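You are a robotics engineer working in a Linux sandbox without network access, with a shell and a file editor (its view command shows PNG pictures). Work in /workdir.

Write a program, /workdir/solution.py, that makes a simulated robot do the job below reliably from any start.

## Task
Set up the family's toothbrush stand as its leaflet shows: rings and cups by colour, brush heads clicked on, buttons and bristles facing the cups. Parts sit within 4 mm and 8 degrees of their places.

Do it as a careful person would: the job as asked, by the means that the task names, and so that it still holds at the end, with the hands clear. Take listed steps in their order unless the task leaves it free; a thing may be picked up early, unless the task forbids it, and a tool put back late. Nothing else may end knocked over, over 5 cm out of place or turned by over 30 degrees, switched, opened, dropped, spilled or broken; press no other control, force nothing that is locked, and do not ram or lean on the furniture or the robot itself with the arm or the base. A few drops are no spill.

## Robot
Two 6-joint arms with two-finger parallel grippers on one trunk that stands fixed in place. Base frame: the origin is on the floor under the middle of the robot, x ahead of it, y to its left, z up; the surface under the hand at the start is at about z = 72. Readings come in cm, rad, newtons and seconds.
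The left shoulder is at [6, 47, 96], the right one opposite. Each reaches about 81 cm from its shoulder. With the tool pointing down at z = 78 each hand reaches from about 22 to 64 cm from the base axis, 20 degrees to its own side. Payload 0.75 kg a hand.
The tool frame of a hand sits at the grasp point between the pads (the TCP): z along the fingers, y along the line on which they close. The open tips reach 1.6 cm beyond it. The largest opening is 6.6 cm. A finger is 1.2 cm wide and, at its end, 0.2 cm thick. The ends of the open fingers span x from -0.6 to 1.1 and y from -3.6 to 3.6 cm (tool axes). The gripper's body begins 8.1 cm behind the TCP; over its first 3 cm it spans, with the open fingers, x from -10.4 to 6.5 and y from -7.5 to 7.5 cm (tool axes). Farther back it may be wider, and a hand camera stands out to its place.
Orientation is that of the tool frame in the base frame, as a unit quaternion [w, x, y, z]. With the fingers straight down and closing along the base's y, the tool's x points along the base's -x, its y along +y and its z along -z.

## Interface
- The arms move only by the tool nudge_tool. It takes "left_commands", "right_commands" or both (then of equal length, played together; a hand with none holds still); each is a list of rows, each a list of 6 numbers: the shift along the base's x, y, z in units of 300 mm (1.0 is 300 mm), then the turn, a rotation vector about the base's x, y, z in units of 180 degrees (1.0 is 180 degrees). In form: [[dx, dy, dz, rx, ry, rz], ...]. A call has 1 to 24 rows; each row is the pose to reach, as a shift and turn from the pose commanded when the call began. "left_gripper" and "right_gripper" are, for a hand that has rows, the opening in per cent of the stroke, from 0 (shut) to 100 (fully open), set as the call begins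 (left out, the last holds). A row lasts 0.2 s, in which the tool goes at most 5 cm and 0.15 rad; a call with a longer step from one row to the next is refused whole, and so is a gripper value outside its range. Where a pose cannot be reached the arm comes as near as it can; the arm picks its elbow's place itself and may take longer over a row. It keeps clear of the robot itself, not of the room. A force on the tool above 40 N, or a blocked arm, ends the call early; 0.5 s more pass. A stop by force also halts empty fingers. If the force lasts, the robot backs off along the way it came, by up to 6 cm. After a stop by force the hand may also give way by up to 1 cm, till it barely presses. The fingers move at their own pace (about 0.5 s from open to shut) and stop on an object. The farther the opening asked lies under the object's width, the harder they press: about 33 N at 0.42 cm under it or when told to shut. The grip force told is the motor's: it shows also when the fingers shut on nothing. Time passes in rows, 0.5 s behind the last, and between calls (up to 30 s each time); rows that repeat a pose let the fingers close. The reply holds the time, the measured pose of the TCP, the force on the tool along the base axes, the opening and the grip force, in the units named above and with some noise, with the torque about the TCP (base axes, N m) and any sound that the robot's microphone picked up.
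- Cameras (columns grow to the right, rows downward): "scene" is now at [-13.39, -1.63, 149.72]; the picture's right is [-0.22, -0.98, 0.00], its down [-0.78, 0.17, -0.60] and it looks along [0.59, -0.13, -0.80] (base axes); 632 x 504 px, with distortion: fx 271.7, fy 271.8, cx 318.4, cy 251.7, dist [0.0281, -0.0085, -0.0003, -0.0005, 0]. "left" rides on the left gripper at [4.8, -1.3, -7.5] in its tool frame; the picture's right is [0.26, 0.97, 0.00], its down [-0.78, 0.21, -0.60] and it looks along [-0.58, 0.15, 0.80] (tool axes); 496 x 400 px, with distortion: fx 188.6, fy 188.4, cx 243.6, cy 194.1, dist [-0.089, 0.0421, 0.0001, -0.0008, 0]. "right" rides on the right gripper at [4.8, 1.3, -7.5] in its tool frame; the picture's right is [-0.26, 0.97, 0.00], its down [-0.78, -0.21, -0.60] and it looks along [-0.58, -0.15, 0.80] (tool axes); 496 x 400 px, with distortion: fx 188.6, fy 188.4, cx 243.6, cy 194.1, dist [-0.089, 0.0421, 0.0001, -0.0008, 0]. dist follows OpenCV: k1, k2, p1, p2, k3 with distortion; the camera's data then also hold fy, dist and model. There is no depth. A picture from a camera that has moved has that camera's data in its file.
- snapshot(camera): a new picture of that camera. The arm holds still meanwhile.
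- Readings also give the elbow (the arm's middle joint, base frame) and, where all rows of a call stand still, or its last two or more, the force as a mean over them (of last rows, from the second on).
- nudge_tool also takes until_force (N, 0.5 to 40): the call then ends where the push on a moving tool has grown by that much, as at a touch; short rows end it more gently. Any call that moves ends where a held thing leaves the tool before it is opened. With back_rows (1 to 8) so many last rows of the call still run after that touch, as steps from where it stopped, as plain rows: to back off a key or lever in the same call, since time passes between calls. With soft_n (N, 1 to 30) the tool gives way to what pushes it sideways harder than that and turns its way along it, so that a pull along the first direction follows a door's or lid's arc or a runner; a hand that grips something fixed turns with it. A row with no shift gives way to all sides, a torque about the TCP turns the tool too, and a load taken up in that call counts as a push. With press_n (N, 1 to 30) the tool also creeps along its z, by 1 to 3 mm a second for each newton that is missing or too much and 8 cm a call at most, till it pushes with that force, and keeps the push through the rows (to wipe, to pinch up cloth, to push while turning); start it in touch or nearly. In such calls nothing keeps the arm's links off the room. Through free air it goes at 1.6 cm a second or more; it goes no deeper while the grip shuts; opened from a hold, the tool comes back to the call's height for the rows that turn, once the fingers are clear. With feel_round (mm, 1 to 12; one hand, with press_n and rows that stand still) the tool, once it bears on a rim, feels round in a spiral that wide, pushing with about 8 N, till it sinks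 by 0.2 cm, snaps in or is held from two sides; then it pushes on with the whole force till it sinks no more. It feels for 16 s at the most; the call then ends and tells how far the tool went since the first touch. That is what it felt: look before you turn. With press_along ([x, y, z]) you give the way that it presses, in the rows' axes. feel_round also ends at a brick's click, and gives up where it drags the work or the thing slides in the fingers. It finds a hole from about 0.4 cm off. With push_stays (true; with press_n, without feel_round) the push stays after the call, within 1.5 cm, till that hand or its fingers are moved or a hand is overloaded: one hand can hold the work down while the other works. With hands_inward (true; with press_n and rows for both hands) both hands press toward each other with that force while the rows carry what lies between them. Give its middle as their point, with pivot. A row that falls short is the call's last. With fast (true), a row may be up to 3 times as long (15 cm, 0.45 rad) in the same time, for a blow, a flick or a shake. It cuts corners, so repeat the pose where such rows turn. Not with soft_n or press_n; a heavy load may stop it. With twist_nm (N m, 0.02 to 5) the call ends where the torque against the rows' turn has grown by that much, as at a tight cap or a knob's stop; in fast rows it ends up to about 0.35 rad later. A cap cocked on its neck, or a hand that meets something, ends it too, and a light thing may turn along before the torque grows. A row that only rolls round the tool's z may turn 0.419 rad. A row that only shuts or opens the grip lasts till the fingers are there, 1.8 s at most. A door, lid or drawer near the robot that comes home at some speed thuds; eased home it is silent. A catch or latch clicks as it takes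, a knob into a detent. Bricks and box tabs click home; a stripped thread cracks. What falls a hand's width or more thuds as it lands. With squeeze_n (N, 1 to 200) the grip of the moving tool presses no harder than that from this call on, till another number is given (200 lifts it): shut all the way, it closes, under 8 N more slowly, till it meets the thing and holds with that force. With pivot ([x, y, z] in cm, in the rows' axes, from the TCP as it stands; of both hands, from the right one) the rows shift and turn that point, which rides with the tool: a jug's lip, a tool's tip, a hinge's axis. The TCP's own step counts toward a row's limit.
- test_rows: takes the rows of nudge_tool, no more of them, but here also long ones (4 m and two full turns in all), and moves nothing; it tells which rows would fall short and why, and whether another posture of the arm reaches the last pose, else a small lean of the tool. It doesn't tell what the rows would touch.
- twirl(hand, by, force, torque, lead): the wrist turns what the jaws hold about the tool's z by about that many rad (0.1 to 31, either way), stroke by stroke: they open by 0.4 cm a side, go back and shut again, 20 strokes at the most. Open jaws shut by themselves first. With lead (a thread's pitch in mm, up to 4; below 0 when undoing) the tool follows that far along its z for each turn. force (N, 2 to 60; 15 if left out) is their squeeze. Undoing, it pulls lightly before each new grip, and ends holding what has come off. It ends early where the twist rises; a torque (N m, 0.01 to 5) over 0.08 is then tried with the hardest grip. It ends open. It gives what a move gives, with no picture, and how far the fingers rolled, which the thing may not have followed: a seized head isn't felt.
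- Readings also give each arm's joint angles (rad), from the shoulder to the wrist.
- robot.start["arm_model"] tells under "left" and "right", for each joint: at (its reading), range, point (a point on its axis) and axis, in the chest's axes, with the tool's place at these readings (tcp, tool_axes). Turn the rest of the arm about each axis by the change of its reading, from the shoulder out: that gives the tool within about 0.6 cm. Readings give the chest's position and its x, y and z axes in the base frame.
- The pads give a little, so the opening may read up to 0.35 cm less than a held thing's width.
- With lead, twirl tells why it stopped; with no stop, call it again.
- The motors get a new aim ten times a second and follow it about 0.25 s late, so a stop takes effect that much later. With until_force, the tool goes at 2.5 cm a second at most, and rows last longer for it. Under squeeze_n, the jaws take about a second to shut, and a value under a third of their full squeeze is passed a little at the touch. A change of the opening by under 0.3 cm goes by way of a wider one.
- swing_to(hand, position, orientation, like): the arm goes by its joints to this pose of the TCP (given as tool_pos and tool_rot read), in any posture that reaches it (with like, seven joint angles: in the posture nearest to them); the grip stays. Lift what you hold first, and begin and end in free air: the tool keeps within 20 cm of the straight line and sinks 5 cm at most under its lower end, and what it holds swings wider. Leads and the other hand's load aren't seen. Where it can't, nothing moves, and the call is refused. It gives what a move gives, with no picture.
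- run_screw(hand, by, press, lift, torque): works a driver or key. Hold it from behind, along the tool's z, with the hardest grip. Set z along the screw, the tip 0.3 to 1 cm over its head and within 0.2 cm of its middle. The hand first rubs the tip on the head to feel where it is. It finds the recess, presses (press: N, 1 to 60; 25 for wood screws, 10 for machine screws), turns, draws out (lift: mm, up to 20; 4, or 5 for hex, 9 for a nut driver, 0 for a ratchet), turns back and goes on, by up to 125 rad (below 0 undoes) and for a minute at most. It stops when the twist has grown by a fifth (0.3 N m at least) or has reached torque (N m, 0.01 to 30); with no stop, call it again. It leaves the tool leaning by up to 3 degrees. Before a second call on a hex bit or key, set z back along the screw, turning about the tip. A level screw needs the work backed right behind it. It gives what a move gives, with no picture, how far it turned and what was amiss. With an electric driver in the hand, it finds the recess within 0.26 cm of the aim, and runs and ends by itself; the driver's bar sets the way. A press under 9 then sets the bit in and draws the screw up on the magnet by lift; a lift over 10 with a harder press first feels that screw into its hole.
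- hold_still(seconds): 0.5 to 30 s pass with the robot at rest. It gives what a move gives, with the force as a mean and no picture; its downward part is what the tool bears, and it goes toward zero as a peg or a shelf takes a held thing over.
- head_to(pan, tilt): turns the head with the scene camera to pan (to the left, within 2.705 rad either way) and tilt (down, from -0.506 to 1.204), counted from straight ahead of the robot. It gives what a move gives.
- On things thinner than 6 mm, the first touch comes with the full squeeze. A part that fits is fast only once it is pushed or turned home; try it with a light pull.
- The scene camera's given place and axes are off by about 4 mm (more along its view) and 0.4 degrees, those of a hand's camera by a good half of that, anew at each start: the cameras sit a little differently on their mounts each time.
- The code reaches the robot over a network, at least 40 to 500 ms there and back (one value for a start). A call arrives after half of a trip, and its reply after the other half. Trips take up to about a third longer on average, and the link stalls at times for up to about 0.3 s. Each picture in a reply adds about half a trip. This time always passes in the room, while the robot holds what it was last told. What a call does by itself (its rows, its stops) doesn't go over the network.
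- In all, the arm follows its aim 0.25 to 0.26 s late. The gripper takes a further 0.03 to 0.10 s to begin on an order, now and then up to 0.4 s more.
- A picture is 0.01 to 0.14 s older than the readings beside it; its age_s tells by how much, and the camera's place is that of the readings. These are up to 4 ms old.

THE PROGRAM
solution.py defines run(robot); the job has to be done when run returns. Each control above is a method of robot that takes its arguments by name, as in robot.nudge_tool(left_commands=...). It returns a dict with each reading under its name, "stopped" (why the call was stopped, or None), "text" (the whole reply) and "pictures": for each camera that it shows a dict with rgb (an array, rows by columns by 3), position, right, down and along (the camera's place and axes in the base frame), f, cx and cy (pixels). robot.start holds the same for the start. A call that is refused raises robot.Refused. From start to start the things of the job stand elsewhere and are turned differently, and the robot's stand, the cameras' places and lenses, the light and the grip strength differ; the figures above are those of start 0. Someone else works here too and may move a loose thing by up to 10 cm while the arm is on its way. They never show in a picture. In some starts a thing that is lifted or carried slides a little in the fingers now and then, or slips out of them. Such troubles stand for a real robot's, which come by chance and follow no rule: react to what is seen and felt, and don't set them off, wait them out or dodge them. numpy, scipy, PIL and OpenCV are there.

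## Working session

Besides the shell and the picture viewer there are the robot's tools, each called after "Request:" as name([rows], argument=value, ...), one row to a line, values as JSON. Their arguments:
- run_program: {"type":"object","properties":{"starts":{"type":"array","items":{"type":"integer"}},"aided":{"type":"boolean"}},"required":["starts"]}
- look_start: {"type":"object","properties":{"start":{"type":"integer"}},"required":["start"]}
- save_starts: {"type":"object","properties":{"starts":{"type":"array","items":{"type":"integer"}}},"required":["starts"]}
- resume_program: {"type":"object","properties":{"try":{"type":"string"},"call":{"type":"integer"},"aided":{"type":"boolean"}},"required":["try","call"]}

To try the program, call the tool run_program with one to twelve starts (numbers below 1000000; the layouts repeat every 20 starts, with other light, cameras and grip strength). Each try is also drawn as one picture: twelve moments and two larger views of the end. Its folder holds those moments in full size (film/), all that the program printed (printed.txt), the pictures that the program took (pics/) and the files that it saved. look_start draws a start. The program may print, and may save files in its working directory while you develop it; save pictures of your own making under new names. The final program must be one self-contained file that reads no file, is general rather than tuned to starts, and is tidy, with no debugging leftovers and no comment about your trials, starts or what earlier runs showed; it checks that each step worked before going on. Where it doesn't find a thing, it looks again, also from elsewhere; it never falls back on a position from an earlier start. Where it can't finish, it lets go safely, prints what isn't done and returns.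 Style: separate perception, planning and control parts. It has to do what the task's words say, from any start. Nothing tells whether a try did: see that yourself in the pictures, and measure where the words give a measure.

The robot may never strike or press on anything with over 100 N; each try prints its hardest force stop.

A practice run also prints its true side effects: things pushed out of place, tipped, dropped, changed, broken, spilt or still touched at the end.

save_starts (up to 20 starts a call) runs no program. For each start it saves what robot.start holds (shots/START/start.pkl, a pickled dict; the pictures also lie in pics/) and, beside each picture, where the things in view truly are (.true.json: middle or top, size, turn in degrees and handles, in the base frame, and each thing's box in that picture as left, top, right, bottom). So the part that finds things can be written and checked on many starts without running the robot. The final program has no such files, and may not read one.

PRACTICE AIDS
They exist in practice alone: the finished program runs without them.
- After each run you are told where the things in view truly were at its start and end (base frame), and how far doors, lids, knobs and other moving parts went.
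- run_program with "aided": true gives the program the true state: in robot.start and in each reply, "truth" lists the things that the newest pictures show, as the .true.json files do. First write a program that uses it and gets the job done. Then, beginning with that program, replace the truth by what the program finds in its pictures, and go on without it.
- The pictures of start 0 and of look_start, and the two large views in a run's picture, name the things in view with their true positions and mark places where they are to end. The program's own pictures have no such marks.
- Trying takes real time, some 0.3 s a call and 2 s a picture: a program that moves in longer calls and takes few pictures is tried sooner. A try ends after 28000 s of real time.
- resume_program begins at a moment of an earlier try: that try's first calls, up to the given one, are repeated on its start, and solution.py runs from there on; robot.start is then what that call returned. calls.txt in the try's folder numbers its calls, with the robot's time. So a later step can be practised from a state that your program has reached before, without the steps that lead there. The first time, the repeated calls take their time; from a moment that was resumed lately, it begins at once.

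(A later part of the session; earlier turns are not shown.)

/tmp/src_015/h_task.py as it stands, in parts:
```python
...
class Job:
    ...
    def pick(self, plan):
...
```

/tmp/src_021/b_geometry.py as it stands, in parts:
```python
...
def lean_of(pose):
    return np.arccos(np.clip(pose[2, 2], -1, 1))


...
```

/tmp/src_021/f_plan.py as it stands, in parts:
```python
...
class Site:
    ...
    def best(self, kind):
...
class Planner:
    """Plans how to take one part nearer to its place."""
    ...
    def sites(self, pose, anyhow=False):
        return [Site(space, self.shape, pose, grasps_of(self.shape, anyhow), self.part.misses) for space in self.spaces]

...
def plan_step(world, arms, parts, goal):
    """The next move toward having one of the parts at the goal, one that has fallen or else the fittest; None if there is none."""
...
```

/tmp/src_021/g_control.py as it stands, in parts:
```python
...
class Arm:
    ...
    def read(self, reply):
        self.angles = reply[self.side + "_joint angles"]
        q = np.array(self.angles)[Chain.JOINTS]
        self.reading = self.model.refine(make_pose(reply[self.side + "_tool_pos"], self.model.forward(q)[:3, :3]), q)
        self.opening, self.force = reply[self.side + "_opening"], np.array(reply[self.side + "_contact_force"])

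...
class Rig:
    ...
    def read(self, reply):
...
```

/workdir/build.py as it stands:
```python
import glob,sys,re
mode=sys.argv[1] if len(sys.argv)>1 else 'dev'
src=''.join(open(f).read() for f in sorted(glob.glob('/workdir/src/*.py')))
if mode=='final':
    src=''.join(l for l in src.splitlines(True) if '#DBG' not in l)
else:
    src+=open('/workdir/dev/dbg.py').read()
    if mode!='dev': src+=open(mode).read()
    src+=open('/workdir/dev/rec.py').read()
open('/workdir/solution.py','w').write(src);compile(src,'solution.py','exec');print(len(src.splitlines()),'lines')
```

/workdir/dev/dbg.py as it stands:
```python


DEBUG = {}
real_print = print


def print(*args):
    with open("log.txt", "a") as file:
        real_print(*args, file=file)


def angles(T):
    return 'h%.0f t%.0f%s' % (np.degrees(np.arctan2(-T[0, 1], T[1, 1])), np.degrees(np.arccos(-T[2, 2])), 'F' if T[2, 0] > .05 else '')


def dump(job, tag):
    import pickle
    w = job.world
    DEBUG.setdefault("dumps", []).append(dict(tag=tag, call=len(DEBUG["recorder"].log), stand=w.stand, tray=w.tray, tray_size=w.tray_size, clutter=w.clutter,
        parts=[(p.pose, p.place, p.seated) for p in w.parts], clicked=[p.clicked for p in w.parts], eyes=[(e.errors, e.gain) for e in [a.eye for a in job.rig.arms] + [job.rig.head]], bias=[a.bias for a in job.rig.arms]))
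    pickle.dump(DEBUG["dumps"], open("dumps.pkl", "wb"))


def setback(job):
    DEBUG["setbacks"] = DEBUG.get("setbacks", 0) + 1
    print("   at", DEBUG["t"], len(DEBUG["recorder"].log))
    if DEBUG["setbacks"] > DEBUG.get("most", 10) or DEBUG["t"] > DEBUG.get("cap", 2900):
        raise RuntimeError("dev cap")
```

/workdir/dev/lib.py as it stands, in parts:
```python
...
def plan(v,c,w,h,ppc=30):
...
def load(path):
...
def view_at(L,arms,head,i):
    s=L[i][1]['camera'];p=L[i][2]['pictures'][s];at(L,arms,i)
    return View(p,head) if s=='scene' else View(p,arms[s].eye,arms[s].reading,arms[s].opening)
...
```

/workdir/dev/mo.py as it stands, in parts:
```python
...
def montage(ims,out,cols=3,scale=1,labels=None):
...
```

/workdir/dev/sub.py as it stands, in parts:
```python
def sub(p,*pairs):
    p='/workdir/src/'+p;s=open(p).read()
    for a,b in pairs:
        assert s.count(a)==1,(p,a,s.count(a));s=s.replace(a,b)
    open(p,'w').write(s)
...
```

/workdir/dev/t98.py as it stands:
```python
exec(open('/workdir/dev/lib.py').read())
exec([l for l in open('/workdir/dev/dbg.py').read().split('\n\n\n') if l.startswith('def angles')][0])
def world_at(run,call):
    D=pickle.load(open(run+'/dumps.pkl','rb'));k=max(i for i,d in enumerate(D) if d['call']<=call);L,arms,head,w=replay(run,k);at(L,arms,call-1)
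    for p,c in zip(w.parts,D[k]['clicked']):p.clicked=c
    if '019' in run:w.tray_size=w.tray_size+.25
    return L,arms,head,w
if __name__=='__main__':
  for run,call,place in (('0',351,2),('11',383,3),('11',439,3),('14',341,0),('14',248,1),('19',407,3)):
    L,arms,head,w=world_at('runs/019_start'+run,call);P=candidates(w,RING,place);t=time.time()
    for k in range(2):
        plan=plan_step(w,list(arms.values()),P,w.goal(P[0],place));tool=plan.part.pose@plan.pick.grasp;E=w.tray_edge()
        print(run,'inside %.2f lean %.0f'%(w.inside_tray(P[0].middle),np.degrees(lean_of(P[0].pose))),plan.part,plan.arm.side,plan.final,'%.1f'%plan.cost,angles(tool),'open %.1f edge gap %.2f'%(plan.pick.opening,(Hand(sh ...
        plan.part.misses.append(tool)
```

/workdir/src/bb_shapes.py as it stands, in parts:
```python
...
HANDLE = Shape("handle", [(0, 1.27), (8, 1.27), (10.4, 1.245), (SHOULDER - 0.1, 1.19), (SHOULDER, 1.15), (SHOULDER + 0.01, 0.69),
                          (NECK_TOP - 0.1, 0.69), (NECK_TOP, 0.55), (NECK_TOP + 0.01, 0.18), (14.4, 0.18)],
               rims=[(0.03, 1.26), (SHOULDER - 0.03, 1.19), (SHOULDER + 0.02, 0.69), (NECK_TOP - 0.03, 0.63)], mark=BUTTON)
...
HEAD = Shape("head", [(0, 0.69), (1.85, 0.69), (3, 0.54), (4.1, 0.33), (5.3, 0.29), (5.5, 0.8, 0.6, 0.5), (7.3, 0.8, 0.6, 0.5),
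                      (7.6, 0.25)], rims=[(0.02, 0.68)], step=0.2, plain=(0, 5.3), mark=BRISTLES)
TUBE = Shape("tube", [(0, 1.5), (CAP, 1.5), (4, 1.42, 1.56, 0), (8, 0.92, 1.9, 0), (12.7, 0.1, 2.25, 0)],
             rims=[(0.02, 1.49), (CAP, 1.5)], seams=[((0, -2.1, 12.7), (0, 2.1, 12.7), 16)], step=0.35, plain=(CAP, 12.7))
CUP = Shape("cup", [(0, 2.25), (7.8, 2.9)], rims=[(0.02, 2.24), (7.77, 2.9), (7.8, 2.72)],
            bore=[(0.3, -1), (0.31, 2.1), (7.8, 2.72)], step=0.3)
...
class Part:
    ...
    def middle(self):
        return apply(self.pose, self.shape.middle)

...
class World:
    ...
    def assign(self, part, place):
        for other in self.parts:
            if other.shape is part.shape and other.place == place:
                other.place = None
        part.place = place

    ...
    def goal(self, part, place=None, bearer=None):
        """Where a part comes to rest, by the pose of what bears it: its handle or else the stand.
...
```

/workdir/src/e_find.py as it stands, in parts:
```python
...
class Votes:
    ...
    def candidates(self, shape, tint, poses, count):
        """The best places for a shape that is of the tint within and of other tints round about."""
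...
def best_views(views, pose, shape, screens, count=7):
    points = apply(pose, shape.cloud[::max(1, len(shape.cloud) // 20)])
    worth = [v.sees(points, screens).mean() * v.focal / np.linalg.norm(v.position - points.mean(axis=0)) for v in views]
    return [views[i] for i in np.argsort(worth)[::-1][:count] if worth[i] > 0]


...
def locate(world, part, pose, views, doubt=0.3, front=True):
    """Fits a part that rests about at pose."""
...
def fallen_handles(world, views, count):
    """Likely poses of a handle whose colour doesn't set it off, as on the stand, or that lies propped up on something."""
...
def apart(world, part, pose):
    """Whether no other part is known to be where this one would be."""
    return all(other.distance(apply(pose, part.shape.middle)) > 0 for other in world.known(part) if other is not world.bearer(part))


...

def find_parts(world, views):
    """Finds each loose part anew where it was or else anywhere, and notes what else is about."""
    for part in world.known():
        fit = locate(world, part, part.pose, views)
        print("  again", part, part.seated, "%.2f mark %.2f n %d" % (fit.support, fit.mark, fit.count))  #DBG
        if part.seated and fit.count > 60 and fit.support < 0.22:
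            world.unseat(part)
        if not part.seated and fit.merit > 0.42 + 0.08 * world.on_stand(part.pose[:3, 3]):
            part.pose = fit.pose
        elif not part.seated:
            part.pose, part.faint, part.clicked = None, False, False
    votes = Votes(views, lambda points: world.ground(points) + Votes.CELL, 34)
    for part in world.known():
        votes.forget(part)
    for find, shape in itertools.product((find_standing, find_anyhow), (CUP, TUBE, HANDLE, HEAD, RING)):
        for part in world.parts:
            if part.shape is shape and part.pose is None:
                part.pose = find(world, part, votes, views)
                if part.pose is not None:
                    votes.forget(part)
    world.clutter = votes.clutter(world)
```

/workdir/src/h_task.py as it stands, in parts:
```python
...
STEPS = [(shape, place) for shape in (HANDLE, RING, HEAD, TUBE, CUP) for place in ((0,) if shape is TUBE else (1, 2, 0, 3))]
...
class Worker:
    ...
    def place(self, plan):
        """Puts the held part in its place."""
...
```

View /workdir/runs/021_start14/film.png

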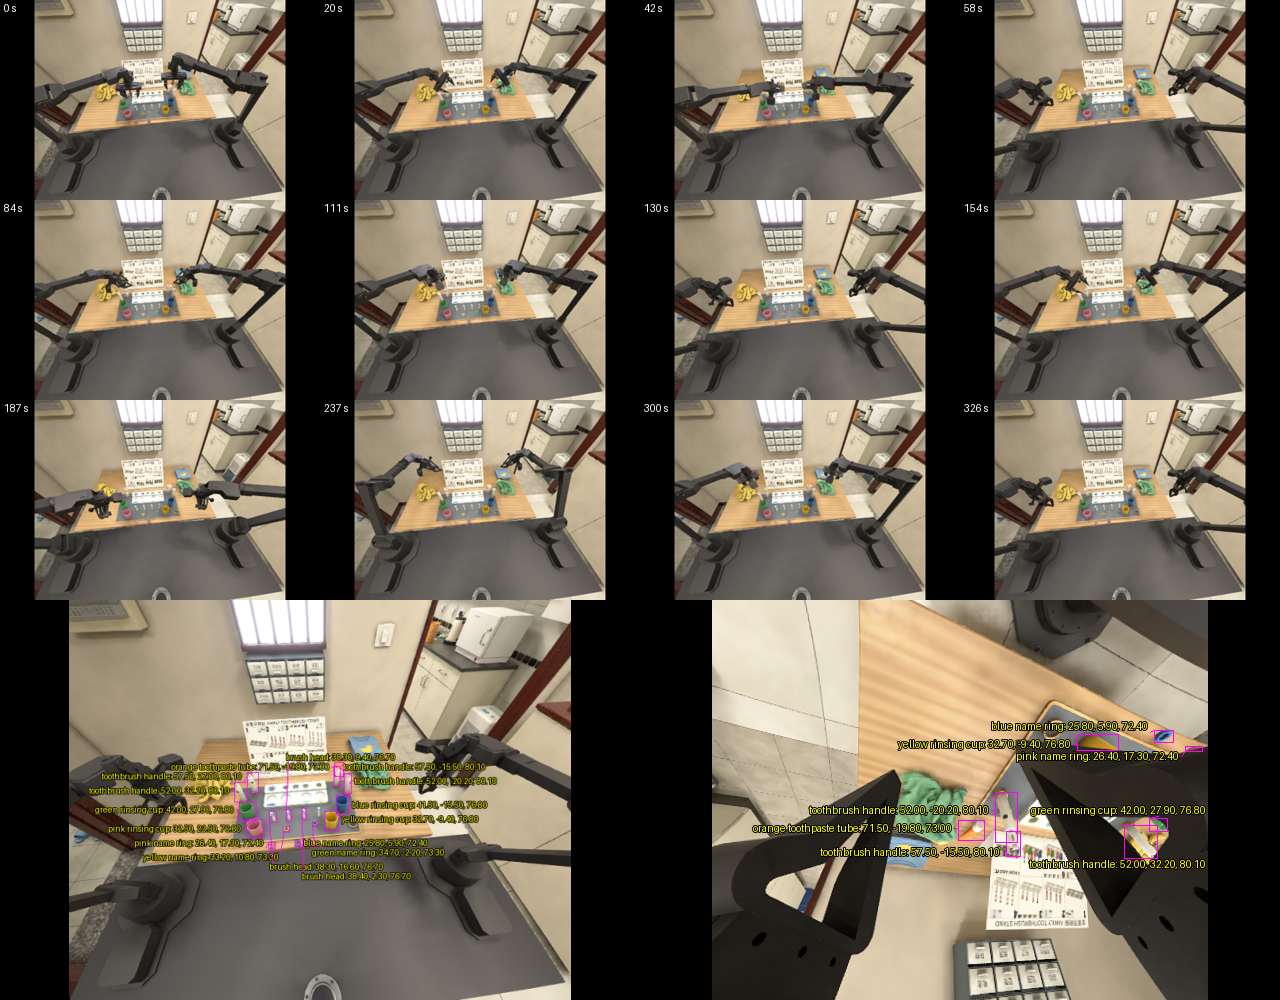

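```bash
cd /workdir; cat src/b_geometry.py | sed -n 60,171p; grep -n "TUBE" src/bb_shapes.py; cat dev/lib.py | head -60
```

```text
def twist(six):
    return make_pose(six[:3], rotation(six[3:]))


def difference(goal, pose):
    """Shift and turn, in the base's axes, that take pose to goal."""
    return np.r_[goal[:3, 3] - pose[:3, 3], rotation_vector(goal[:3, :3] @ pose[:3, :3].T)]


def between(a, b, share):
    step = difference(b, a) * share
    return make_pose(a[:3, 3] + step[:3], rotation(step[3:]) @ a[:3, :3])


def yaw_of(pose):
    return np.arctan2(pose[1, 0] - pose[0, 1], pose[0, 0] + pose[1, 1])


def lean_of(pose):
    return np.arccos(np.clip(pose[2, 2], -1, 1))


def hand_turn(heading, tilt, roll=0.0):
    """Tool axes with the fingers tilted from straight down toward a compass heading."""
    return rotation(UP * heading) @ rotation([0, -tilt, 0]) @ np.diag([-1.0, 1.0, -1.0]) @ rotation(UP * roll)


class Chain:
    """Kinematics of one arm: three joints to a spherical wrist."""

    JOINTS = [0, 1, 3, 4, 5, 6]

    def __init__(self, model, chest):
        self.at = np.array(model["at"])[self.JOINTS]
        self.limits = np.array(model["range"])[self.JOINTS]
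        self.points = apply(chest, np.array(model["point"])[self.JOINTS])
        self.axes = unit(np.array(model["axis"])[self.JOINTS]) @ chest[:3, :3].T
        axes = Rotation.from_matrix(np.array(model["tool_axes"]).T).as_matrix()
        self.tool = chest @ make_pose(model["tcp"], axes)
        self.tool, self.points, self.axes = self.frames(np.zeros(6))
        self.at = np.zeros(6)

    @property
    def shoulder(self):
        return self.points[1]

    def moved(self, shift):
        chain = copy.copy(self)
        chain.tool, chain.points = shifted(self.tool, shift), self.points + shift
        return chain

    def frames(self, q):
        """The tool's pose, and a point on and the direction of each joint's axis."""
        turn, shift = np.eye(3), np.zeros(3)
        points, axes = np.empty((6, 3)), np.empty((6, 3))
        for i in range(6):
            points[i], axes[i] = turn @ self.points[i] + shift, turn @ self.axes[i]
            step = rotation(axes[i] * (q[i] - self.at[i]))
            turn, shift = step @ turn, step @ (shift - points[i]) + points[i]
        return make_pose(shift, turn) @ self.tool, points, axes

    def forward(self, q):
        return self.frames(q)[0]

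    def jacobian(self, q, point):
        _, points, axes = self.frames(q)
        return np.vstack([np.cross(axes, point - points).T, axes.T])

    def solve(self, poses):
        """Joint angles for tool poses, with the elbow up and the wrist bent down; NaN out of reach."""
        upper, fore = self.points[2] - self.shoulder, self.points[4] - self.points[2]
        a, b, lead = np.linalg.norm(upper), np.linalg.norm(fore), np.arctan2(upper[0], upper[2])
        wrist = poses[..., :3, :] @ (inverse(self.tool) @ np.r_[self.points[4], 1]) - self.shoulder
        span = np.linalg.norm(wrist, axis=-1)
        span = np.where((span > 12) & (span < a + b - 0.01), span, np.nan)
        heading = np.arctan2(wrist[..., 1], wrist[..., 0])
        bend = np.arccos((span ** 2 - a * a - b * b) / (2 * a * b))
        pitch = np.arccos(wrist[..., 2] / span) - np.arctan2(b * np.sin(bend), a + b * np.cos(bend))
        cos, sin = np.cos(heading)[..., None], np.sin(heading)[..., None]
        x, y = cos * poses[..., 0, :] + sin * poses[..., 1, :], cos * poses[..., 1, :] - sin * poses[..., 0, :]
        cos, sin = np.cos(pitch + bend)[..., None], np.sin(pitch + bend)[..., None]
        x, z = cos * x - sin * poses[..., 2, :], sin * x + cos * poses[..., 2, :]
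        q = [heading, pitch - lead, bend + lead, np.arctan2(y[..., 2], x[..., 2]),
             np.arccos(np.clip(z[..., 2], -1, 1)), np.arctan2(z[..., 1], -z[..., 0])]
        return np.stack(q, -1) * np.sign(self.axes.sum(axis=1))

    def leeway(self, q):
        """How far joint angles are from the nearest limit."""
        return np.minimum(q - self.limits[:, 0], self.limits[:, 1] - q).min(axis=-1)

    def strain(self, q):
        """How near joint angles come to a stretched arm, a straight wrist or a limit; infinite if too near."""
        upper = self.points[2] - self.shoulder
        room = np.stack([q[..., 2] - np.arctan2(upper[0], upper[2]) - 0.25, q[..., 4] - 0.2, 2.0 - np.abs(q[..., 3]),
                         self.leeway(q) - 0.1], -1)
        cost = (np.maximum(1 - room / 0.45, 0) ** 2).sum(axis=-1) * 3 + 0.15 * q[..., 3] ** 2
        return np.where((room > 0).all(axis=-1), cost, np.inf)

    def refine(self, pose, q):
        """The exact joint angles for a pose that lies close to the one of q."""
        for _ in range(8):
            now = self.forward(q)
            error = difference(pose, now)
            if np.abs(error).max() < 1e-5:
                break
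            jacobian = self.jacobian(q, now[:3, 3])
            jacobian[3:] *= 20
            error[3:] *= 20
            q = q + np.linalg.solve(jacobian.T @ jacobian + 1e-2 * np.eye(6), jacobian.T @ error)
        return q
188:TUBE = Shape("tube", [(0, 1.5), (CAP, 1.5), (4, 1.42, 1.56, 0), (8, 0.92, 1.9, 0), (12.7, 0.1, 2.25, 0)],
296:                      + [Part(HEAD, "pale") for _ in COLOURS] + [Part(TUBE, "orange", place=0)]
368:        foot = {HANDLE: (0, y, STAND.SOCKET_FLOOR), TUBE: (0, 0, STAND.SOCKET_FLOOR), CUP: (STAND.WELLS, y, STAND.WELL_FLOOR)}
import glob,pickle,sys,time
sys.path.insert(0,'/workdir/dev')
for _f in sorted(glob.glob('/workdir/src/*.py')): exec(compile(open(_f).read(),_f,'exec'))
from mo import montage
DEBUG={}
np.set_printoptions(precision=3,suppress=True,linewidth=170)
def setup(st):
    chest=make_pose(st['chest position'],np.array(st['chest axes']).T)
    chains={s:Chain(st['arm_model'][s],chest) for s in SIDES}
    eyes={s:Eye(st['pictures'][s],chains[s],chains[s].forward(np.array(st['arm_model'][s]['at'])[Chain.JOINTS])) for s in SIDES}
    eyes['scene']=Eye(st['pictures']['scene'])
    return chains,eyes
def old_views(path,eyes=None):
    L=pickle.load(open(path+'/log.pkl','rb'));V=[]
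    for k,s,p,R,r in L:
        if k=='start':
            st=r;last=r;off=p
            if eyes is None: chains,eyes=setup(st)
        if k=='go':last=r
        if k=='snap':
            v=View(r['pictures'][s],eyes[s],None if s=='scene' else np.array(last[s+'_joint angles'])[Chain.JOINTS],last.get(s+'_opening'));v.side=s;V.append(v)
    for s in SIDES:
        W=[v for v in V if v.side==s]
        m=np.percentile([v.rgb.max(2) for v in W],70,axis=0)<85
        for v in W:v.blocked=m
    return st,off,eyes,V
def ortho(v,c,w,h,ppc=60,normal=None):
    """picture resampled on the vertical plane through c facing the camera; returns BGR with cm ticks"""
    c=np.array(c,float);d=v.position-c;d[2]=0;d=unit(d) if normal is None else np.array(normal,float);s=np.cross(UP,d)
    xs=(np.arange(int(w*ppc))-w*ppc/2)/ppc;zs=-(np.arange(int(h*ppc))-h*ppc/2)/ppc
    P=c+xs[None,:,None]*s+zs[:,None,None]*UP
    uv=v.project(P).astype(np.float32);im=cv2.remap(v.rgb[...,::-1].copy(),uv[...,0],uv[...,1],cv2.INTER_CUBIC)
    for z in np.arange(np.ceil((c[2]-h/2)*2),(c[2]+h/2)*2)/2:
        y=int(round((c[2]+h/2-z)*ppc));cv2.line(im,(0,y),(12,y),(0,0,255))
        if z==int(z):cv2.putText(im,'%d'%z,(14,y+4),0,.4,(0,0,255))
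    for x in np.arange(-int(w),int(w)+1)/2:
        u=int(round((x+w/2)*ppc));cv2.line(im,(u,im.shape[0]-(16 if x==0 else 8)),(u,im.shape[0]),(0,0,255))
    return im
def plan(v,c,w,h,ppc=30):
    c=np.array(c,float);ys=-(np.arange(int(w*ppc))-w*ppc/2)/ppc;xs=-(np.arange(int(h*ppc))-h*ppc/2)/ppc
    P=c+ys[None,:,None]*np.array([0,1,0])+xs[:,None,None]*np.array([1,0,0])
    uv=v.project(P).astype(np.float32);im=cv2.remap(v.rgb[...,::-1].copy(),uv[...,0],uv[...,1],cv2.INTER_CUBIC)
    k=1 if w<20 else 2 if w<50 else 5
    for x in np.arange(np.ceil((c[0]-h/2)/k),(c[0]+h/2)/k)*k:
        y=int(round((c[0]+h/2-x)*ppc));cv2.line(im,(0,y),(12,y),(0,0,255));cv2.putText(im,'%d'%x,(14,y+4),0,.4,(0,0,255))
    for x in np.arange(np.ceil((c[1]-w/2)/k),(c[1]+w/2)/k)*k:
        u=int(round((c[1]+w/2-x)*ppc));cv2.line(im,(u,0),(u,10),(0,0,255));cv2.putText(im,'%d'%x,(u-6,22),0,.4,(0,0,255))
    return im
import json
def truth(n):
    f=glob.glob(f'/workdir/shots/{n%20}/pics/*scene*.true.json')[0]
    return json.load(open(f))['things']
def shape_of(name):
    return HANDLE if 'handle' in name else RING if 'ring' in name else CUP if 'cup' in name else TUBE if 'tube' in name else HEAD
def true_pose(t):
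    s=shape_of(t['name']);return upright(np.array(t['centre'])-s.middle,rad(t['yaw']-90))
def overlay(v,items,centre=None,half=None,size=300,margin=1.25):
    """items: (shape,pose); crop around the first"""
    pts=[]
    for s,p in items:
```

```bash
cd /workdir; export OMP_NUM_THREADS=1 OPENBLAS_NUM_THREADS=1; cat > dev/t112.py <<'E'
exec(open('/workdir/dev/t98.py').read().split("if __name__")[0])
L,arms,head,w=world_at('runs/021_start14',60)
p=next(p for p in w.parts if p.shape is TUBE);print(p.pose,w.stand[:3,3],w.tray,w.tray_size)
V=[view_at(L,arms,head,i) for i in range(0,40) if L[i][0]=='snapshot']
B=best_views(V,p.pose,TUBE,[w],4)
montage([plan(v,(68,-20,72.5),40,30,16) for v in B],2).tofile if 0 else None
cv2.imwrite('/tmp/a.png',np.vstack([np.hstack([plan(v,(68,-18,72.5),40,30,16) for v in B[i:i+2]]) for i in (0,2)]))
c=w.clutter;print(c[np.linalg.norm(c[:,:2]-p.middle[:2],axis=1)<9].round(1))
A=list(arms.values())
pl=Planner(w,A,p)
for any_ in (False,True):
  for s in pl.sites(p.pose,any_):
    k=np.where(np.isfinite(s.bounds))[0];print(s.space.arm.side,any_,len(k),np.isfinite(s.costs).sum())
    ok=[(s.best(i)) for i in k];ok=[a for a in ok if a];print(len(ok))
    for a in sorted(ok,key=lambda a:a.cost)[:6]:print('  %.1f'%a.cost,angles(p.pose@a.grasp),a.grasp[:3,3])
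E
python3 dev/t112.py
```

```text
[[ -0.133   0.008   0.991  65.827]
 [ -0.083   0.996  -0.019 -19.382]
 [ -0.988  -0.085  -0.132  73.941]
 [  0.      0.      0.      1.   ]] [57.735  6.345 75.232] [[ 1.    -0.004  0.    45.043]
 [ 0.004  1.     0.     6.16 ]
 [ 0.     0.     1.    72.932]
 [ 0.     0.     0.     1.   ]] [16.505 28.841]
[[ 69.3 -11.6  72.5]
 [ 69.7 -12.1  72.5]
 [ 69.9 -12.1  73.5]
 [ 70.1 -12.1  74.5]
 [ 69.5 -11.6  73.5]
 [ 69.7 -11.6  74.5]
 [ 69.9 -11.6  75.5]
 [ 70.1 -11.6  76.5]
 [ 70.1 -10.7  76.5]
 [ 71.1 -12.5  72.5]
 [ 70.3 -12.1  75.5]
 [ 70.5 -12.1  76.5]
 [ 70.7 -12.1  77.5]
 [ 70.9 -12.1  78.5]
 [ 70.3 -11.6  77.5]
 [ 70.5 -11.6  78.5]
 [ 70.7 -11.6  79.5]
 [ 70.9 -11.6  80.5]
 [ 71.1 -11.6  81.5]
 [ 70.3 -10.7  77.5]
 [ 70.5 -10.7  78.5]
 [ 70.7 -10.7  79.5]
 [ 70.9 -10.7  80.5]
 [ 71.1 -10.7  81.5]
 [ 72.  -28.3  74.7]
 [ 71.5 -27.8  74.7]
 [ 71.3 -12.5  73.5]
 [ 71.5 -12.5  74.5]
 [ 71.7 -12.5  75.5]
 [ 71.9 -12.5  76.5]
 [ 71.1 -12.1  79.5]
 [ 71.3 -12.1  80.5]
 [ 71.5 -12.1  81.5]
 [ 71.7 -12.1  82.5]
 [ 71.9 -12.1  83.5]
 [ 71.3 -11.6  82.5]
 [ 71.5 -11.6  83.5]
 [ 71.7 -11.6  84.5]
 [ 71.9 -11.6  85.5]
 [ 71.3 -10.7  82.5]
 [ 71.5 -10.7  83.5]
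 [ 71.7 -10.7  84.5]
 [ 71.9 -10.7  85.5]
 [ 72.4 -28.3  74.7]
 [ 72.4 -27.8  74.7]
 [ 72.1 -12.5  77.5]
 [ 72.3 -12.5  78.5]
 [ 72.5 -12.5  79.5]
 [ 72.7 -12.5  80.5]
 [ 72.9 -12.5  81.5]
 [ 72.1 -12.1  84.5]
 [ 72.3 -12.1  85.5]
 [ 72.5 -12.1  86.5]
 [ 72.7 -12.1  87.5]
 [ 72.1 -11.6  86.5]
 [ 72.3 -11.6  87.5]
 [ 72.5 -11.6  88.5]
 [ 72.7 -11.6  89.5]
 [ 72.9 -11.6  90.5]
 [ 72.1 -10.7  86.5]
 [ 72.3 -10.7  87.5]
 [ 72.5 -10.7  88.5]
 [ 72.7 -10.7  89.5]
 [ 72.9 -10.7  90.5]
 [ 73.1 -12.5  82.5]
 [ 73.3 -12.5  83.5]
 [ 73.5 -12.5  84.5]
 [ 73.7 -12.5  85.5]
 [ 72.9 -12.1  88.5]
 [ 73.1 -12.1  89.5]
 [ 73.3 -12.1  90.5]
 [ 73.5 -12.1  91.5]
 [ 73.7 -12.1  92.5]
 [ 73.1 -11.6  91.5]
 [ 73.3 -11.6  92.5]
 [ 73.5 -11.6  93.5]
 [ 73.1 -10.7  91.5]
 [ 73.3 -10.7  92.5]
 [ 73.5 -10.7  93.5]
 [ 73.9 -12.5  86.5]
 [ 74.1 -12.5  87.5]
 [ 74.3 -12.5  88.5]
 [ 74.5 -12.5  89.5]
 [ 74.7 -12.5  90.5]
 [ 73.9 -12.1  93.5]
 [ 75.1 -12.5  72.5]
 [ 75.3 -12.5  73.5]
 [ 75.5 -12.5  74.5]
 [ 74.9 -12.5  91.5]
 [ 75.1 -12.5  92.5]
 [ 75.3 -12.5  93.5]
 [ 75.7 -12.5  75.5]
 [ 75.9 -12.5  76.5]
 [ 76.1 -12.5  77.5]
 [ 76.3 -12.5  78.5]
 [ 76.5 -12.5  79.5]
 [ 76.7 -12.5  80.5]
 [ 76.9 -12.5  81.5]
 [ 77.1 -12.5  82.5]
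 [ 77.3 -12.5  83.5]
 [ 77.5 -12.5  84.5]
 [ 77.7 -12.5  85.5]]
left False 0 0
0
right False 0 0
0
left True 0 0
0
right True 37 37
0
```

View /tmp/a.png

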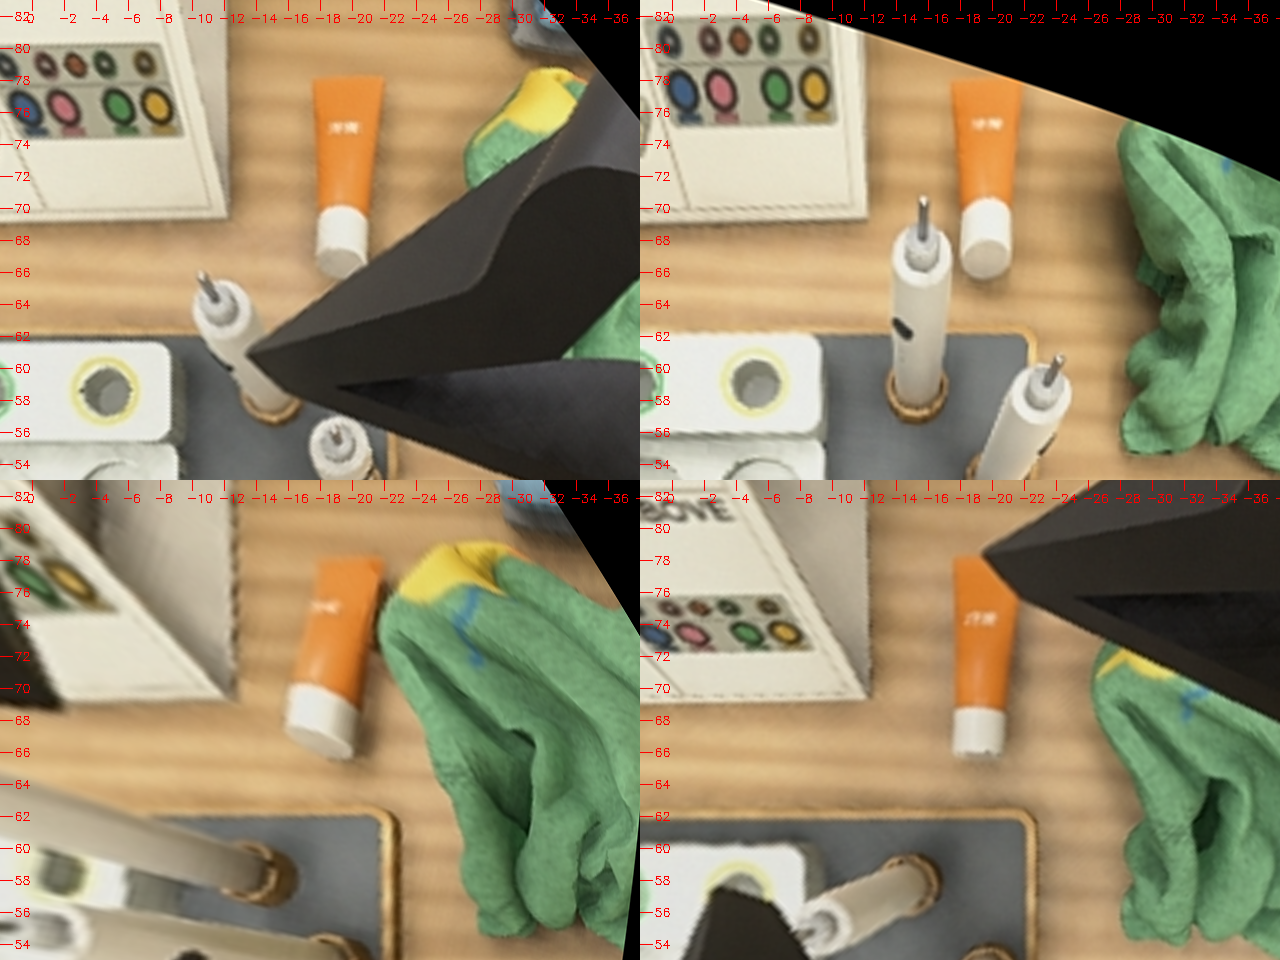

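```bash
cd /workdir; sed -n 180,369p src/bb_shapes.py
```

```text
                + [(-0.3, 0.2, 0, z, 0.6) for z in (5.95, 6.5, 7)], (1.7, 1.5, 0), blueness, 0.4)
HANDLE = Shape("handle", [(0, 1.27), (8, 1.27), (10.4, 1.245), (SHOULDER - 0.1, 1.19), (SHOULDER, 1.15), (SHOULDER + 0.01, 0.69),
                          (NECK_TOP - 0.1, 0.69), (NECK_TOP, 0.55), (NECK_TOP + 0.01, 0.18), (14.4, 0.18)],
               rims=[(0.03, 1.26), (SHOULDER - 0.03, 1.19), (SHOULDER + 0.02, 0.69), (NECK_TOP - 0.03, 0.63)], mark=BUTTON)
RING = Shape("ring", [(0, 1.16), (0.9, 1.16)], rims=[(0.02, 1.15), (0.88, 1.15), (0.8, 0.72)],
             bore=[(0, 0.72), (0.8, 0.72), (0.9, 0.82)], step=0.2)
HEAD = Shape("head", [(0, 0.69), (1.85, 0.69), (3, 0.54), (4.1, 0.33), (5.3, 0.29), (5.5, 0.8, 0.6, 0.5), (7.3, 0.8, 0.6, 0.5),
                      (7.6, 0.25)], rims=[(0.02, 0.68)], step=0.2, plain=(0, 5.3), mark=BRISTLES)
TUBE = Shape("tube", [(0, 1.5), (CAP, 1.5), (4, 1.42, 1.56, 0), (8, 0.92, 1.9, 0), (12.7, 0.1, 2.25, 0)],
             rims=[(0.02, 1.49), (CAP, 1.5)], seams=[((0, -2.1, 12.7), (0, 2.1, 12.7), 16)], step=0.35, plain=(CAP, 12.7))
CUP = Shape("cup", [(0, 2.25), (7.8, 2.9)], rims=[(0.02, 2.24), (7.77, 2.9), (7.8, 2.72)],
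            bore=[(0.3, -1), (0.31, 2.1), (7.8, 2.72)], step=0.3)


class Hand:
    """The gripper at a pose, as convex pieces."""

    FINGER = [[(x, y, 1.55) for x in (-0.12, 0.87) for y in (0, 0.15)]
              + [(1.45, 0, -1.2), (-0.65, 0, -1.2), (2.05, 0.35, -4.1), (1.95, 2.35, -3.9), (-1.6, 0.5, -6.1), (-1.6, 2.5, -6.1)],
              [(x, y, z) for x, z in ((2, -4), (2.5, -4.5), (2.7, -5.1), (2.5, -5.7), (2, -6.1), (-1, -6)) for y in (0.45, 2.5)],
              [(x, y, z) for x in (-1.5, 2) for y in (0.6, 2.65) for z in (-6, -8.5)]]
    PAD = [(x, y, z) for x in (-0.6, 0.9) for y in (0, 0.25) for z in (1.55, -1.2)]
    BODY = [((-3.2, 2.7), (-7.5, 7.5), (-8.1, -12)), ((-3.5, 3.5), (-4, 4), (-12, -16)),
            ((-12.4, -3), (-2.5, 2.5), (-9, -15)), ((2.7, 6.5), (-3, 3), (-7.3, -10.5))]

    def __init__(self, tool, opening):
        self.tool, self.back = tool, inverse(tool)
        self.planes, self.firsts, corners = self.pieces(round(opening, 1))
        self.corners, self.opening = apply(tool, corners), opening

    def balls(self):
        """Balls (x, y, z, radius) that cover the hand."""
        balls = [(0.3, side * (self.opening / 2 + y), z, r) for side in (-1, 1) for y, z, r in ((0.3, 0, 1.6), (1, -3, 2.3), (1.5, -6.5, 3))]
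        balls = np.array(balls + [(0, y, -10, 4.3) for y in (-5, 0, 5)] + [(4.6, 0, -9, 3.9), (-6, 0, -12, 4.5), (-10, 0, -12, 4.5), (0, 0, -15, 4.5)])
        return np.c_[apply(self.tool, balls[:, :3]), balls[:, 3]]

    @classmethod
    def fingers(cls, opening, more=()):
        return [(np.array(piece) + [0, opening / 2, 0]) * [1, side, 1] for piece in cls.FINGER + list(more) for side in (-1, 1)]

    @classmethod
    @cache
    def pieces(cls, opening):
        pieces = cls.fingers(opening, [cls.PAD]) + [np.array(list(itertools.product(*box))) for box in cls.BODY]
        planes = [np.unique(ConvexHull(piece).equations.round(4), axis=0) for piece in pieces]
        return np.vstack(planes), np.cumsum([0] + [len(p) for p in planes[:-1]]), np.vstack(pieces)

    def heights(self, points):
        return apply(self.back, points) @ self.planes[:, :3].T + self.planes[:, 3]

    def distance(self, points):
        return np.maximum.reduceat(self.heights(points), self.firsts, axis=1).min(axis=1)

    def hides(self, points, eye):
        a, b = self.heights(points) - 0.08, self.heights(eye[None]) - 0.08
        cut = a / (a - b + 1e-9)
        enter = np.maximum.reduceat(np.where(a > 0, np.where(b > 0, 2, cut), 0), self.firsts, axis=1)
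        leave = np.minimum.reduceat(np.where((b > 0) & (a <= 0), cut, 1), self.firsts, axis=1)
        return (enter < leave).any(axis=1)


class Balls:
    """Something bulky, such as an arm, as balls (x, y, z, radius)."""

    def __init__(self, balls):
        self.centres, self.radii = balls[:, :3], balls[:, 3]

    def hides(self, points, eye):
        way, offsets = points - eye, self.centres - eye
        share = np.clip(way @ offsets.T / (way ** 2).sum(axis=1)[:, None], 0, 1)
        return (np.linalg.norm(share[..., None] * way[:, None] - offsets, axis=-1) < self.radii).any(axis=1)


# ======================================================================================
# What is known of the table
# ======================================================================================

class Part:
    """A thing of the job.  Its pose is None while it isn't found; place is its index on the stand.

    It is seated once it was seen to sit in its place, studied if its front was seen from close by before
    it was put there, and faint if a mere glance can't tell that it is there.  misses are the tool poses
    at which the fingers failed to get hold of it, and views those that tell best how a ring leans.
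    """

    def __init__(self, shape, colour, pose=None, place=None):
        self.shape, self.colour, self.pose, self.place = shape, colour, pose, place
        self.seated = self.clicked = self.studied = self.faint = False
        self.misses, self.views = [], []

    def __str__(self):
        return self.shape.kind if self.colour == "pale" else f"{self.colour} {self.shape.kind}"

    @property
    def middle(self):
        return apply(self.pose, self.shape.middle)

    @property
    def cloud(self):
        return apply(self.pose, self.shape.cloud)

    def distance(self, points):
        return self.shape.distance(apply(inverse(self.pose), points))

    def hides(self, points, eye):
        back = inverse(self.pose)
        return self.shape.hides(apply(back, points), apply(back, eye))


class World:
    """The stand, the tray, the parts, and points on everything else that stands about."""

    def __init__(self):
        self.stand = self.tray = self.tray_size = None
        self.clutter = self.pins = np.zeros((0, 3))
        self.parts = ([Part(HANDLE, "pale") for _ in COLOURS] + [Part(RING, c, place=i) for i, c in enumerate(COLOURS)]
                      + [Part(HEAD, "pale") for _ in COLOURS] + [Part(TUBE, "orange", place=0)]
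                      + [Part(CUP, c, place=i) for i, c in enumerate(COLOURS)])

    def known(self, *but):
        return [part for part in self.parts if part.pose is not None and part not in but]

    def seated(self, shape, place):
        return next((p for p in self.parts if p.shape is shape and p.seated and p.place == place), None)

    def assign(self, part, place):
        for other in self.parts:
            if other.shape is part.shape and other.place == place:
                other.place = None
        part.place = place

    def bearer(self, part):
        """The handle that a ring or a head goes on."""
        return self.seated(HANDLE, part.place) if part.shape in (RING, HEAD) else None

    def fixed(self, part):
        """A part and what turns with it."""
        return [part, self.bearer(part)] if part.clicked else [part]

    def has_place(self, shape, place):
        """Whether all that has to be on a place before this shape is there."""
        return place is not None and all(self.seated(below, place) for below in {RING: [HANDLE], HEAD: [HANDLE, RING]}.get(shape, []))

    def stack(self, part):
        """A part and the seated parts that make one brush with it, from the bottom up."""
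        shapes = (HANDLE, RING, HEAD) if part.shape in (HANDLE, RING, HEAD) else (part.shape,)
        return list(filter(None, (part if shape is part.shape else self.seated(shape, part.place) for shape in shapes)))

    def unseat(self, part):
        """Takes back that a part, and what sits on it, is in its place."""
        stack = self.stack(part)
        for each in stack[stack.index(part):]:
            each.seated = False

    def on_stand(self, points, margin=0.0):
        return np.isfinite(STAND.top(apply(inverse(self.stand), points), margin))

    def inside_tray(self, points):
        """How far within the tray's edge the points lie."""
        return (self.tray_size - np.abs(apply(inverse(self.tray), points)[..., :2])).min(axis=-1)

    def tray_edge(self):
        """Balls (x, y, z, radius) along the tray's edge."""
        corners = np.c_[(self.tray_size - 0.2) * [(1, 1), (-1, 1), (-1, -1), (1, -1), (1, 1)], np.full(5, -0.3)]
        points = apply(self.tray, join([line(a, b, 100) for a, b in itertools.pairwise(corners)])[0])
        return np.c_[points, np.full(len(points), 0.28)]

    def ground(self, points, margin=0.0):
        """The height of the table, the tray or the stand under the points."""
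        below = np.where(self.inside_tray(points) > -margin, STAND.TRAY, STAND.TABLE)
        return self.stand[2, 3] + np.maximum(below, STAND.top(apply(inverse(self.stand), points), margin))

    def hides(self, points, eye):
        """Points in a socket or a well are out of sight."""
        return points[:, 2] < self.stand[2, 3] + STAND.top(apply(inverse(self.stand), points)) - 0.25

    def goal(self, part, place=None, bearer=None):
        """Where a part comes to rest, by the pose of what bears it: its handle or else the stand.

        A head that has yet to click on is lined up with its handle, for from then on they turn as one.
        """
        place = part.place if place is None else place
        if part.shape in (RING, HEAD):
            handle = self.seated(HANDLE, place).pose if bearer is None else bearer
            if part.shape is HEAD and not part.clicked:
                return upright(apply(handle, UP * (NECK_TOP + CLICK)), yaw_of(handle))
            return upright(apply(handle, UP * (SHOULDER if part.shape is RING else NECK_TOP)), yaw_of(self.stand) + np.pi)
        y = STAND.PLACES[place]
        foot = {HANDLE: (0, y, STAND.SOCKET_FLOOR), TUBE: (0, 0, STAND.SOCKET_FLOOR), CUP: (STAND.WELLS, y, STAND.WELL_FLOOR)}
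        return (self.stand if bearer is None else bearer) @ upright(foot[part.shape], np.pi)
```

```bash
cd /workdir; export OMP_NUM_THREADS=1 OPENBLAS_NUM_THREADS=1; cat > dev/t112.py <<'E'
exec(open('/workdir/dev/t98.py').read().split("if __name__")[0])
L,arms,head,w=world_at('runs/021_start14',60)
p=next(p for p in w.parts if p.shape is TUBE)
for s in STEPS[:12]:
    q=candidates(w,*s)[0];w.assign(q,s[1]);q.clicked=q.shape is HEAD;q.pose=w.goal(q);q.seated=True
A=list(arms.values())
pl=Planner(w,A,p)
for any_ in (False,True):
  for s in pl.sites(p.pose,any_):
    k=np.where(np.isfinite(s.bounds))[0];print(s.space.arm.side,any_,len(k),np.isfinite(s.costs).sum())
    ok=[(s.best(i)) for i in k];ok=[a for a in ok if a];print(len(ok))
    for a in sorted(ok,key=lambda a:a.cost)[:6]:print('  %.1f'%a.cost,angles(p.pose@a.grasp),a.grasp[:3,3])
t0=time.time()
for leg in range(5):
    tr=plan_step(w,A,[p],w.goal(p))
    if not tr:print('NONE');break
    print(tr.part,tr.arm.side,tr.final,'%.0f'%tr.cost,angles(tr.part.pose@tr.pick.grasp),angles(tr.goal@tr.place.grasp),tr.goal[:3,3],tr.goal[:3,2],time.time()-t0);tr.part.pose=tr.goal
    if tr.final:break
E
python3 dev/t112.py
```

```text
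left False 0 0
0
right False 0 0
0
left True 0 0
0
right True 37 37
8
  9.6 h-2 t41 [-0.417 -0.074  1.502]
  9.9 h-2 t41 [-0.813 -0.143  1.056]
  10.1 h-0 t41 [-0.825  0.     1.056]
  10.4 h-2 t53 [-0.699 -0.123  2.546]
  11.5 h-3 t32 [-0.85  -0.309  1.238]
  12.6 h-3 t42 [-0.775 -0.282  2.707]
orange tube right False 58 h-2 t41 h90 t41 [42.562  0.015 74.896] [-0.004  0.991 -0.132] 1.0391793251037598
orange tube left True 7 h91 t32F h0 t66 [57.735  6.345 73.532] [0. 0. 1.] 1.2919750213623047
```

```bash
cd /workdir; export OMP_NUM_THREADS=1 OPENBLAS_NUM_THREADS=1; grep -n "def merit" -A4 src/d_fit.py; python3 - <<'E'
exec(open('/workdir/dev/sub.py').read())
sub('e_find.py',('''def find_parts(world, views):''','''def find_fallen(world, part, votes, views):
    """The likeliest pose of a handle by its outline alone, or None."""
    fits = (locate(world, part, pose, views) for pose in (fallen_handles(world, views, 5) if part.shape is HANDLE else ()))
    fit = max((fit for fit in fits if apart(world, part, fit.pose)), key=lambda fit: fit.merit, default=None)
    return fit.pose if fit and fit.merit > 0.44 else None


def find_parts(world, views):'''),
('itertools.product((find_standing, find_anyhow), (CUP','itertools.product((find_standing, find_anyhow, find_fallen), (CUP'))
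E
cat > dev/t113.py <<'E'
exec(open('/workdir/dev/t98.py').read().split("if __name__")[0])
run='runs/021_start'+sys.argv[1];a,b=map(int,sys.argv[2:4])
L,arms,head,w=world_at(run,b)
V=[view_at(L,arms,head,i) for i in range(a,b) if L[i][0]=='snapshot']
print([ (t['centre'],t.get('tilt')) for t in L[b-1][2]['truth'] if 'handle' in t['name']])
t0=time.time();find_parts(w,V);print(time.time()-t0)
for p in w.parts:
    if p.shape is HANDLE:print(p,p.pose is not None and (p.middle,np.degrees(lean_of(p.pose))))
part=next(p for p in w.parts if p.shape is HANDLE and lean_of(p.pose)>1)
for leg in range(5):
    w.assign(part,1);tr=plan_step(w,list(arms.values()),[part],w.goal(part))
    if not tr:print('NONE');break
    print(tr.part,tr.arm.side,tr.final,'%.0f'%tr.cost,angles(tr.part.pose@tr.pick.grasp),angles(tr.goal@tr.place.grasp),tr.goal[:3,3],tr.goal[:3,2],time.time()-t0);tr.part.pose=tr.goal
    if tr.final:break
E
grep -n "Setback\|   at " runs/021_start6/log.txt | head; grep -c . runs/021_start6/calls.txt; python3 - <<'E'
import pickle
print([(d['call'],d.get('why') or d.get('tag') or list(d)[:3]) for d in pickle.load(open('/workdir/runs/021_start6/dumps.pkl','rb'))])
E
```

```text
94:    def merit(self):
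95-        return self.support + 0.2 * self.mark
96-
97-    def aligned(self, view):
98-        """The view, shifted so that the shape lies just where the view shows it."""
--
174:    def merits(angle, shares):
175-        turn, shared, own = rotation(UP * angle), 0 * slides, 1e-9
176-        for (eye, points, tones, weights, blur), share in zip(patches, shares):
177-            paint = cv2.GaussianBlur(mark.seen(eye @ turn, points @ turn).astype(np.float32), (0, 0), blur)
178-            shared = shared + share * (2 * paint * tones * weights).sum(axis=(1, 2))
22:   at grasp [-1.1 -0.2 -1.6]
26:Setback: forced drop.
27:   at 93.4 58
67:   at grasp [-1.2  0.6 -0.5]
149
[(41, 'survey'), (59, 'step'), (99, 'survey'), (147, 'step'), (150, 'end')]
```

```bash
cd /workdir; export OMP_NUM_THREADS=1 OPENBLAS_NUM_THREADS=1; (python3 dev/t113.py 6 60 99 | grep -v "again\|cand" ) & (timeout 500 python3 dev/t103.py 0 2>&1 | tail -5); wait
```

```text
[([51.1, 20.7, 76.2], 99), ([57.5, -10.5, 80.1], 0), ([52.0, 37.2, 80.1], 0), ([52.0, -15.2, 80.1], 0)]
  rod 0.40 [52.6 21.2 76.4] [0.9  0.4  0.16]
  rod 0.38 [67.  24.4 76.4] [0.   0.93 0.37]
  rod 0.37 [66.6 15.4 77.8] [0.   0.99 0.16]
  rod 0.34 [52.2 21.2 76.9] [ 0.94  0.31 -0.16]
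  rod 0.33 [65.7 12.2 79.6] [0. 1. 0.]
15.657435178756714
handle (array([52.574, 37.314, 80.251]), np.float64(0.23444592404420336))
handle (array([51.659, 20.701, 76.465]), np.float64(98.33025440606133))
handle (array([ 52.782, -15.201,  80.187]), np.float64(0.0734548661827994))
handle (array([ 58.229, -10.464,  80.204]), np.float64(0.20947953479177744))
handle left True 5 h23 t48 h90 t50F [57.852 16.238 73.754] [0. 0. 1.] 15.939299583435059
   glide 0.25 [1.9 1.2 1.9] [0 0 0]
   glide 0 [-0.   0.4 -7. ] [0 0 0]
   down [-0.8  0.  -2.8] [0 0 0] 1356.0000000000018 0
   seat yellow cup 0.70 mark 0.90 n 100 fronts 0 aside 0.00 above 0.00 lean 0.0 turn 0.0 1359.8000000000018 0
[] 1373.2000000000019
```

```bash
cd /workdir; free -m; python3 build.py dev; python3 -c "import ast;ast.parse(open('solution.py').read())"; cp -r src /tmp/src_022; cat dev/dbg.py
```

```text
               total        used        free      shared  buff/cache   available
Mem:            3987         356        3525          13         332        3630
Swap:              0           0           0
2617 lines


DEBUG = {}
real_print = print


def print(*args):
    with open("log.txt", "a") as file:
        real_print(*args, file=file)


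def angles(T):
    return 'h%.0f t%.0f%s' % (np.degrees(np.arctan2(-T[0, 1], T[1, 1])), np.degrees(np.arccos(-T[2, 2])), 'F' if T[2, 0] > .05 else '')


def dump(job, tag):
    import pickle
    w = job.world
    DEBUG.setdefault("dumps", []).append(dict(tag=tag, call=len(DEBUG["recorder"].log), stand=w.stand, tray=w.tray, tray_size=w.tray_size, clutter=w.clutter,
        parts=[(p.pose, p.place, p.seated) for p in w.parts], clicked=[p.clicked for p in w.parts], eyes=[(e.errors, e.gain) for e in [a.eye for a in job.rig.arms] + [job.rig.head]], bias=[a.bias for a in job.rig.arms]))
    pickle.dump(DEBUG["dumps"], open("dumps.pkl", "wb"))


def setback(job):
    DEBUG["setbacks"] = DEBUG.get("setbacks", 0) + 1
    print("   at", DEBUG["t"], len(DEBUG["recorder"].log))
    if DEBUG["setbacks"] > DEBUG.get("most", 10) or DEBUG["t"] > DEBUG.get("cap", 2900):
        raise RuntimeError("dev cap")
```

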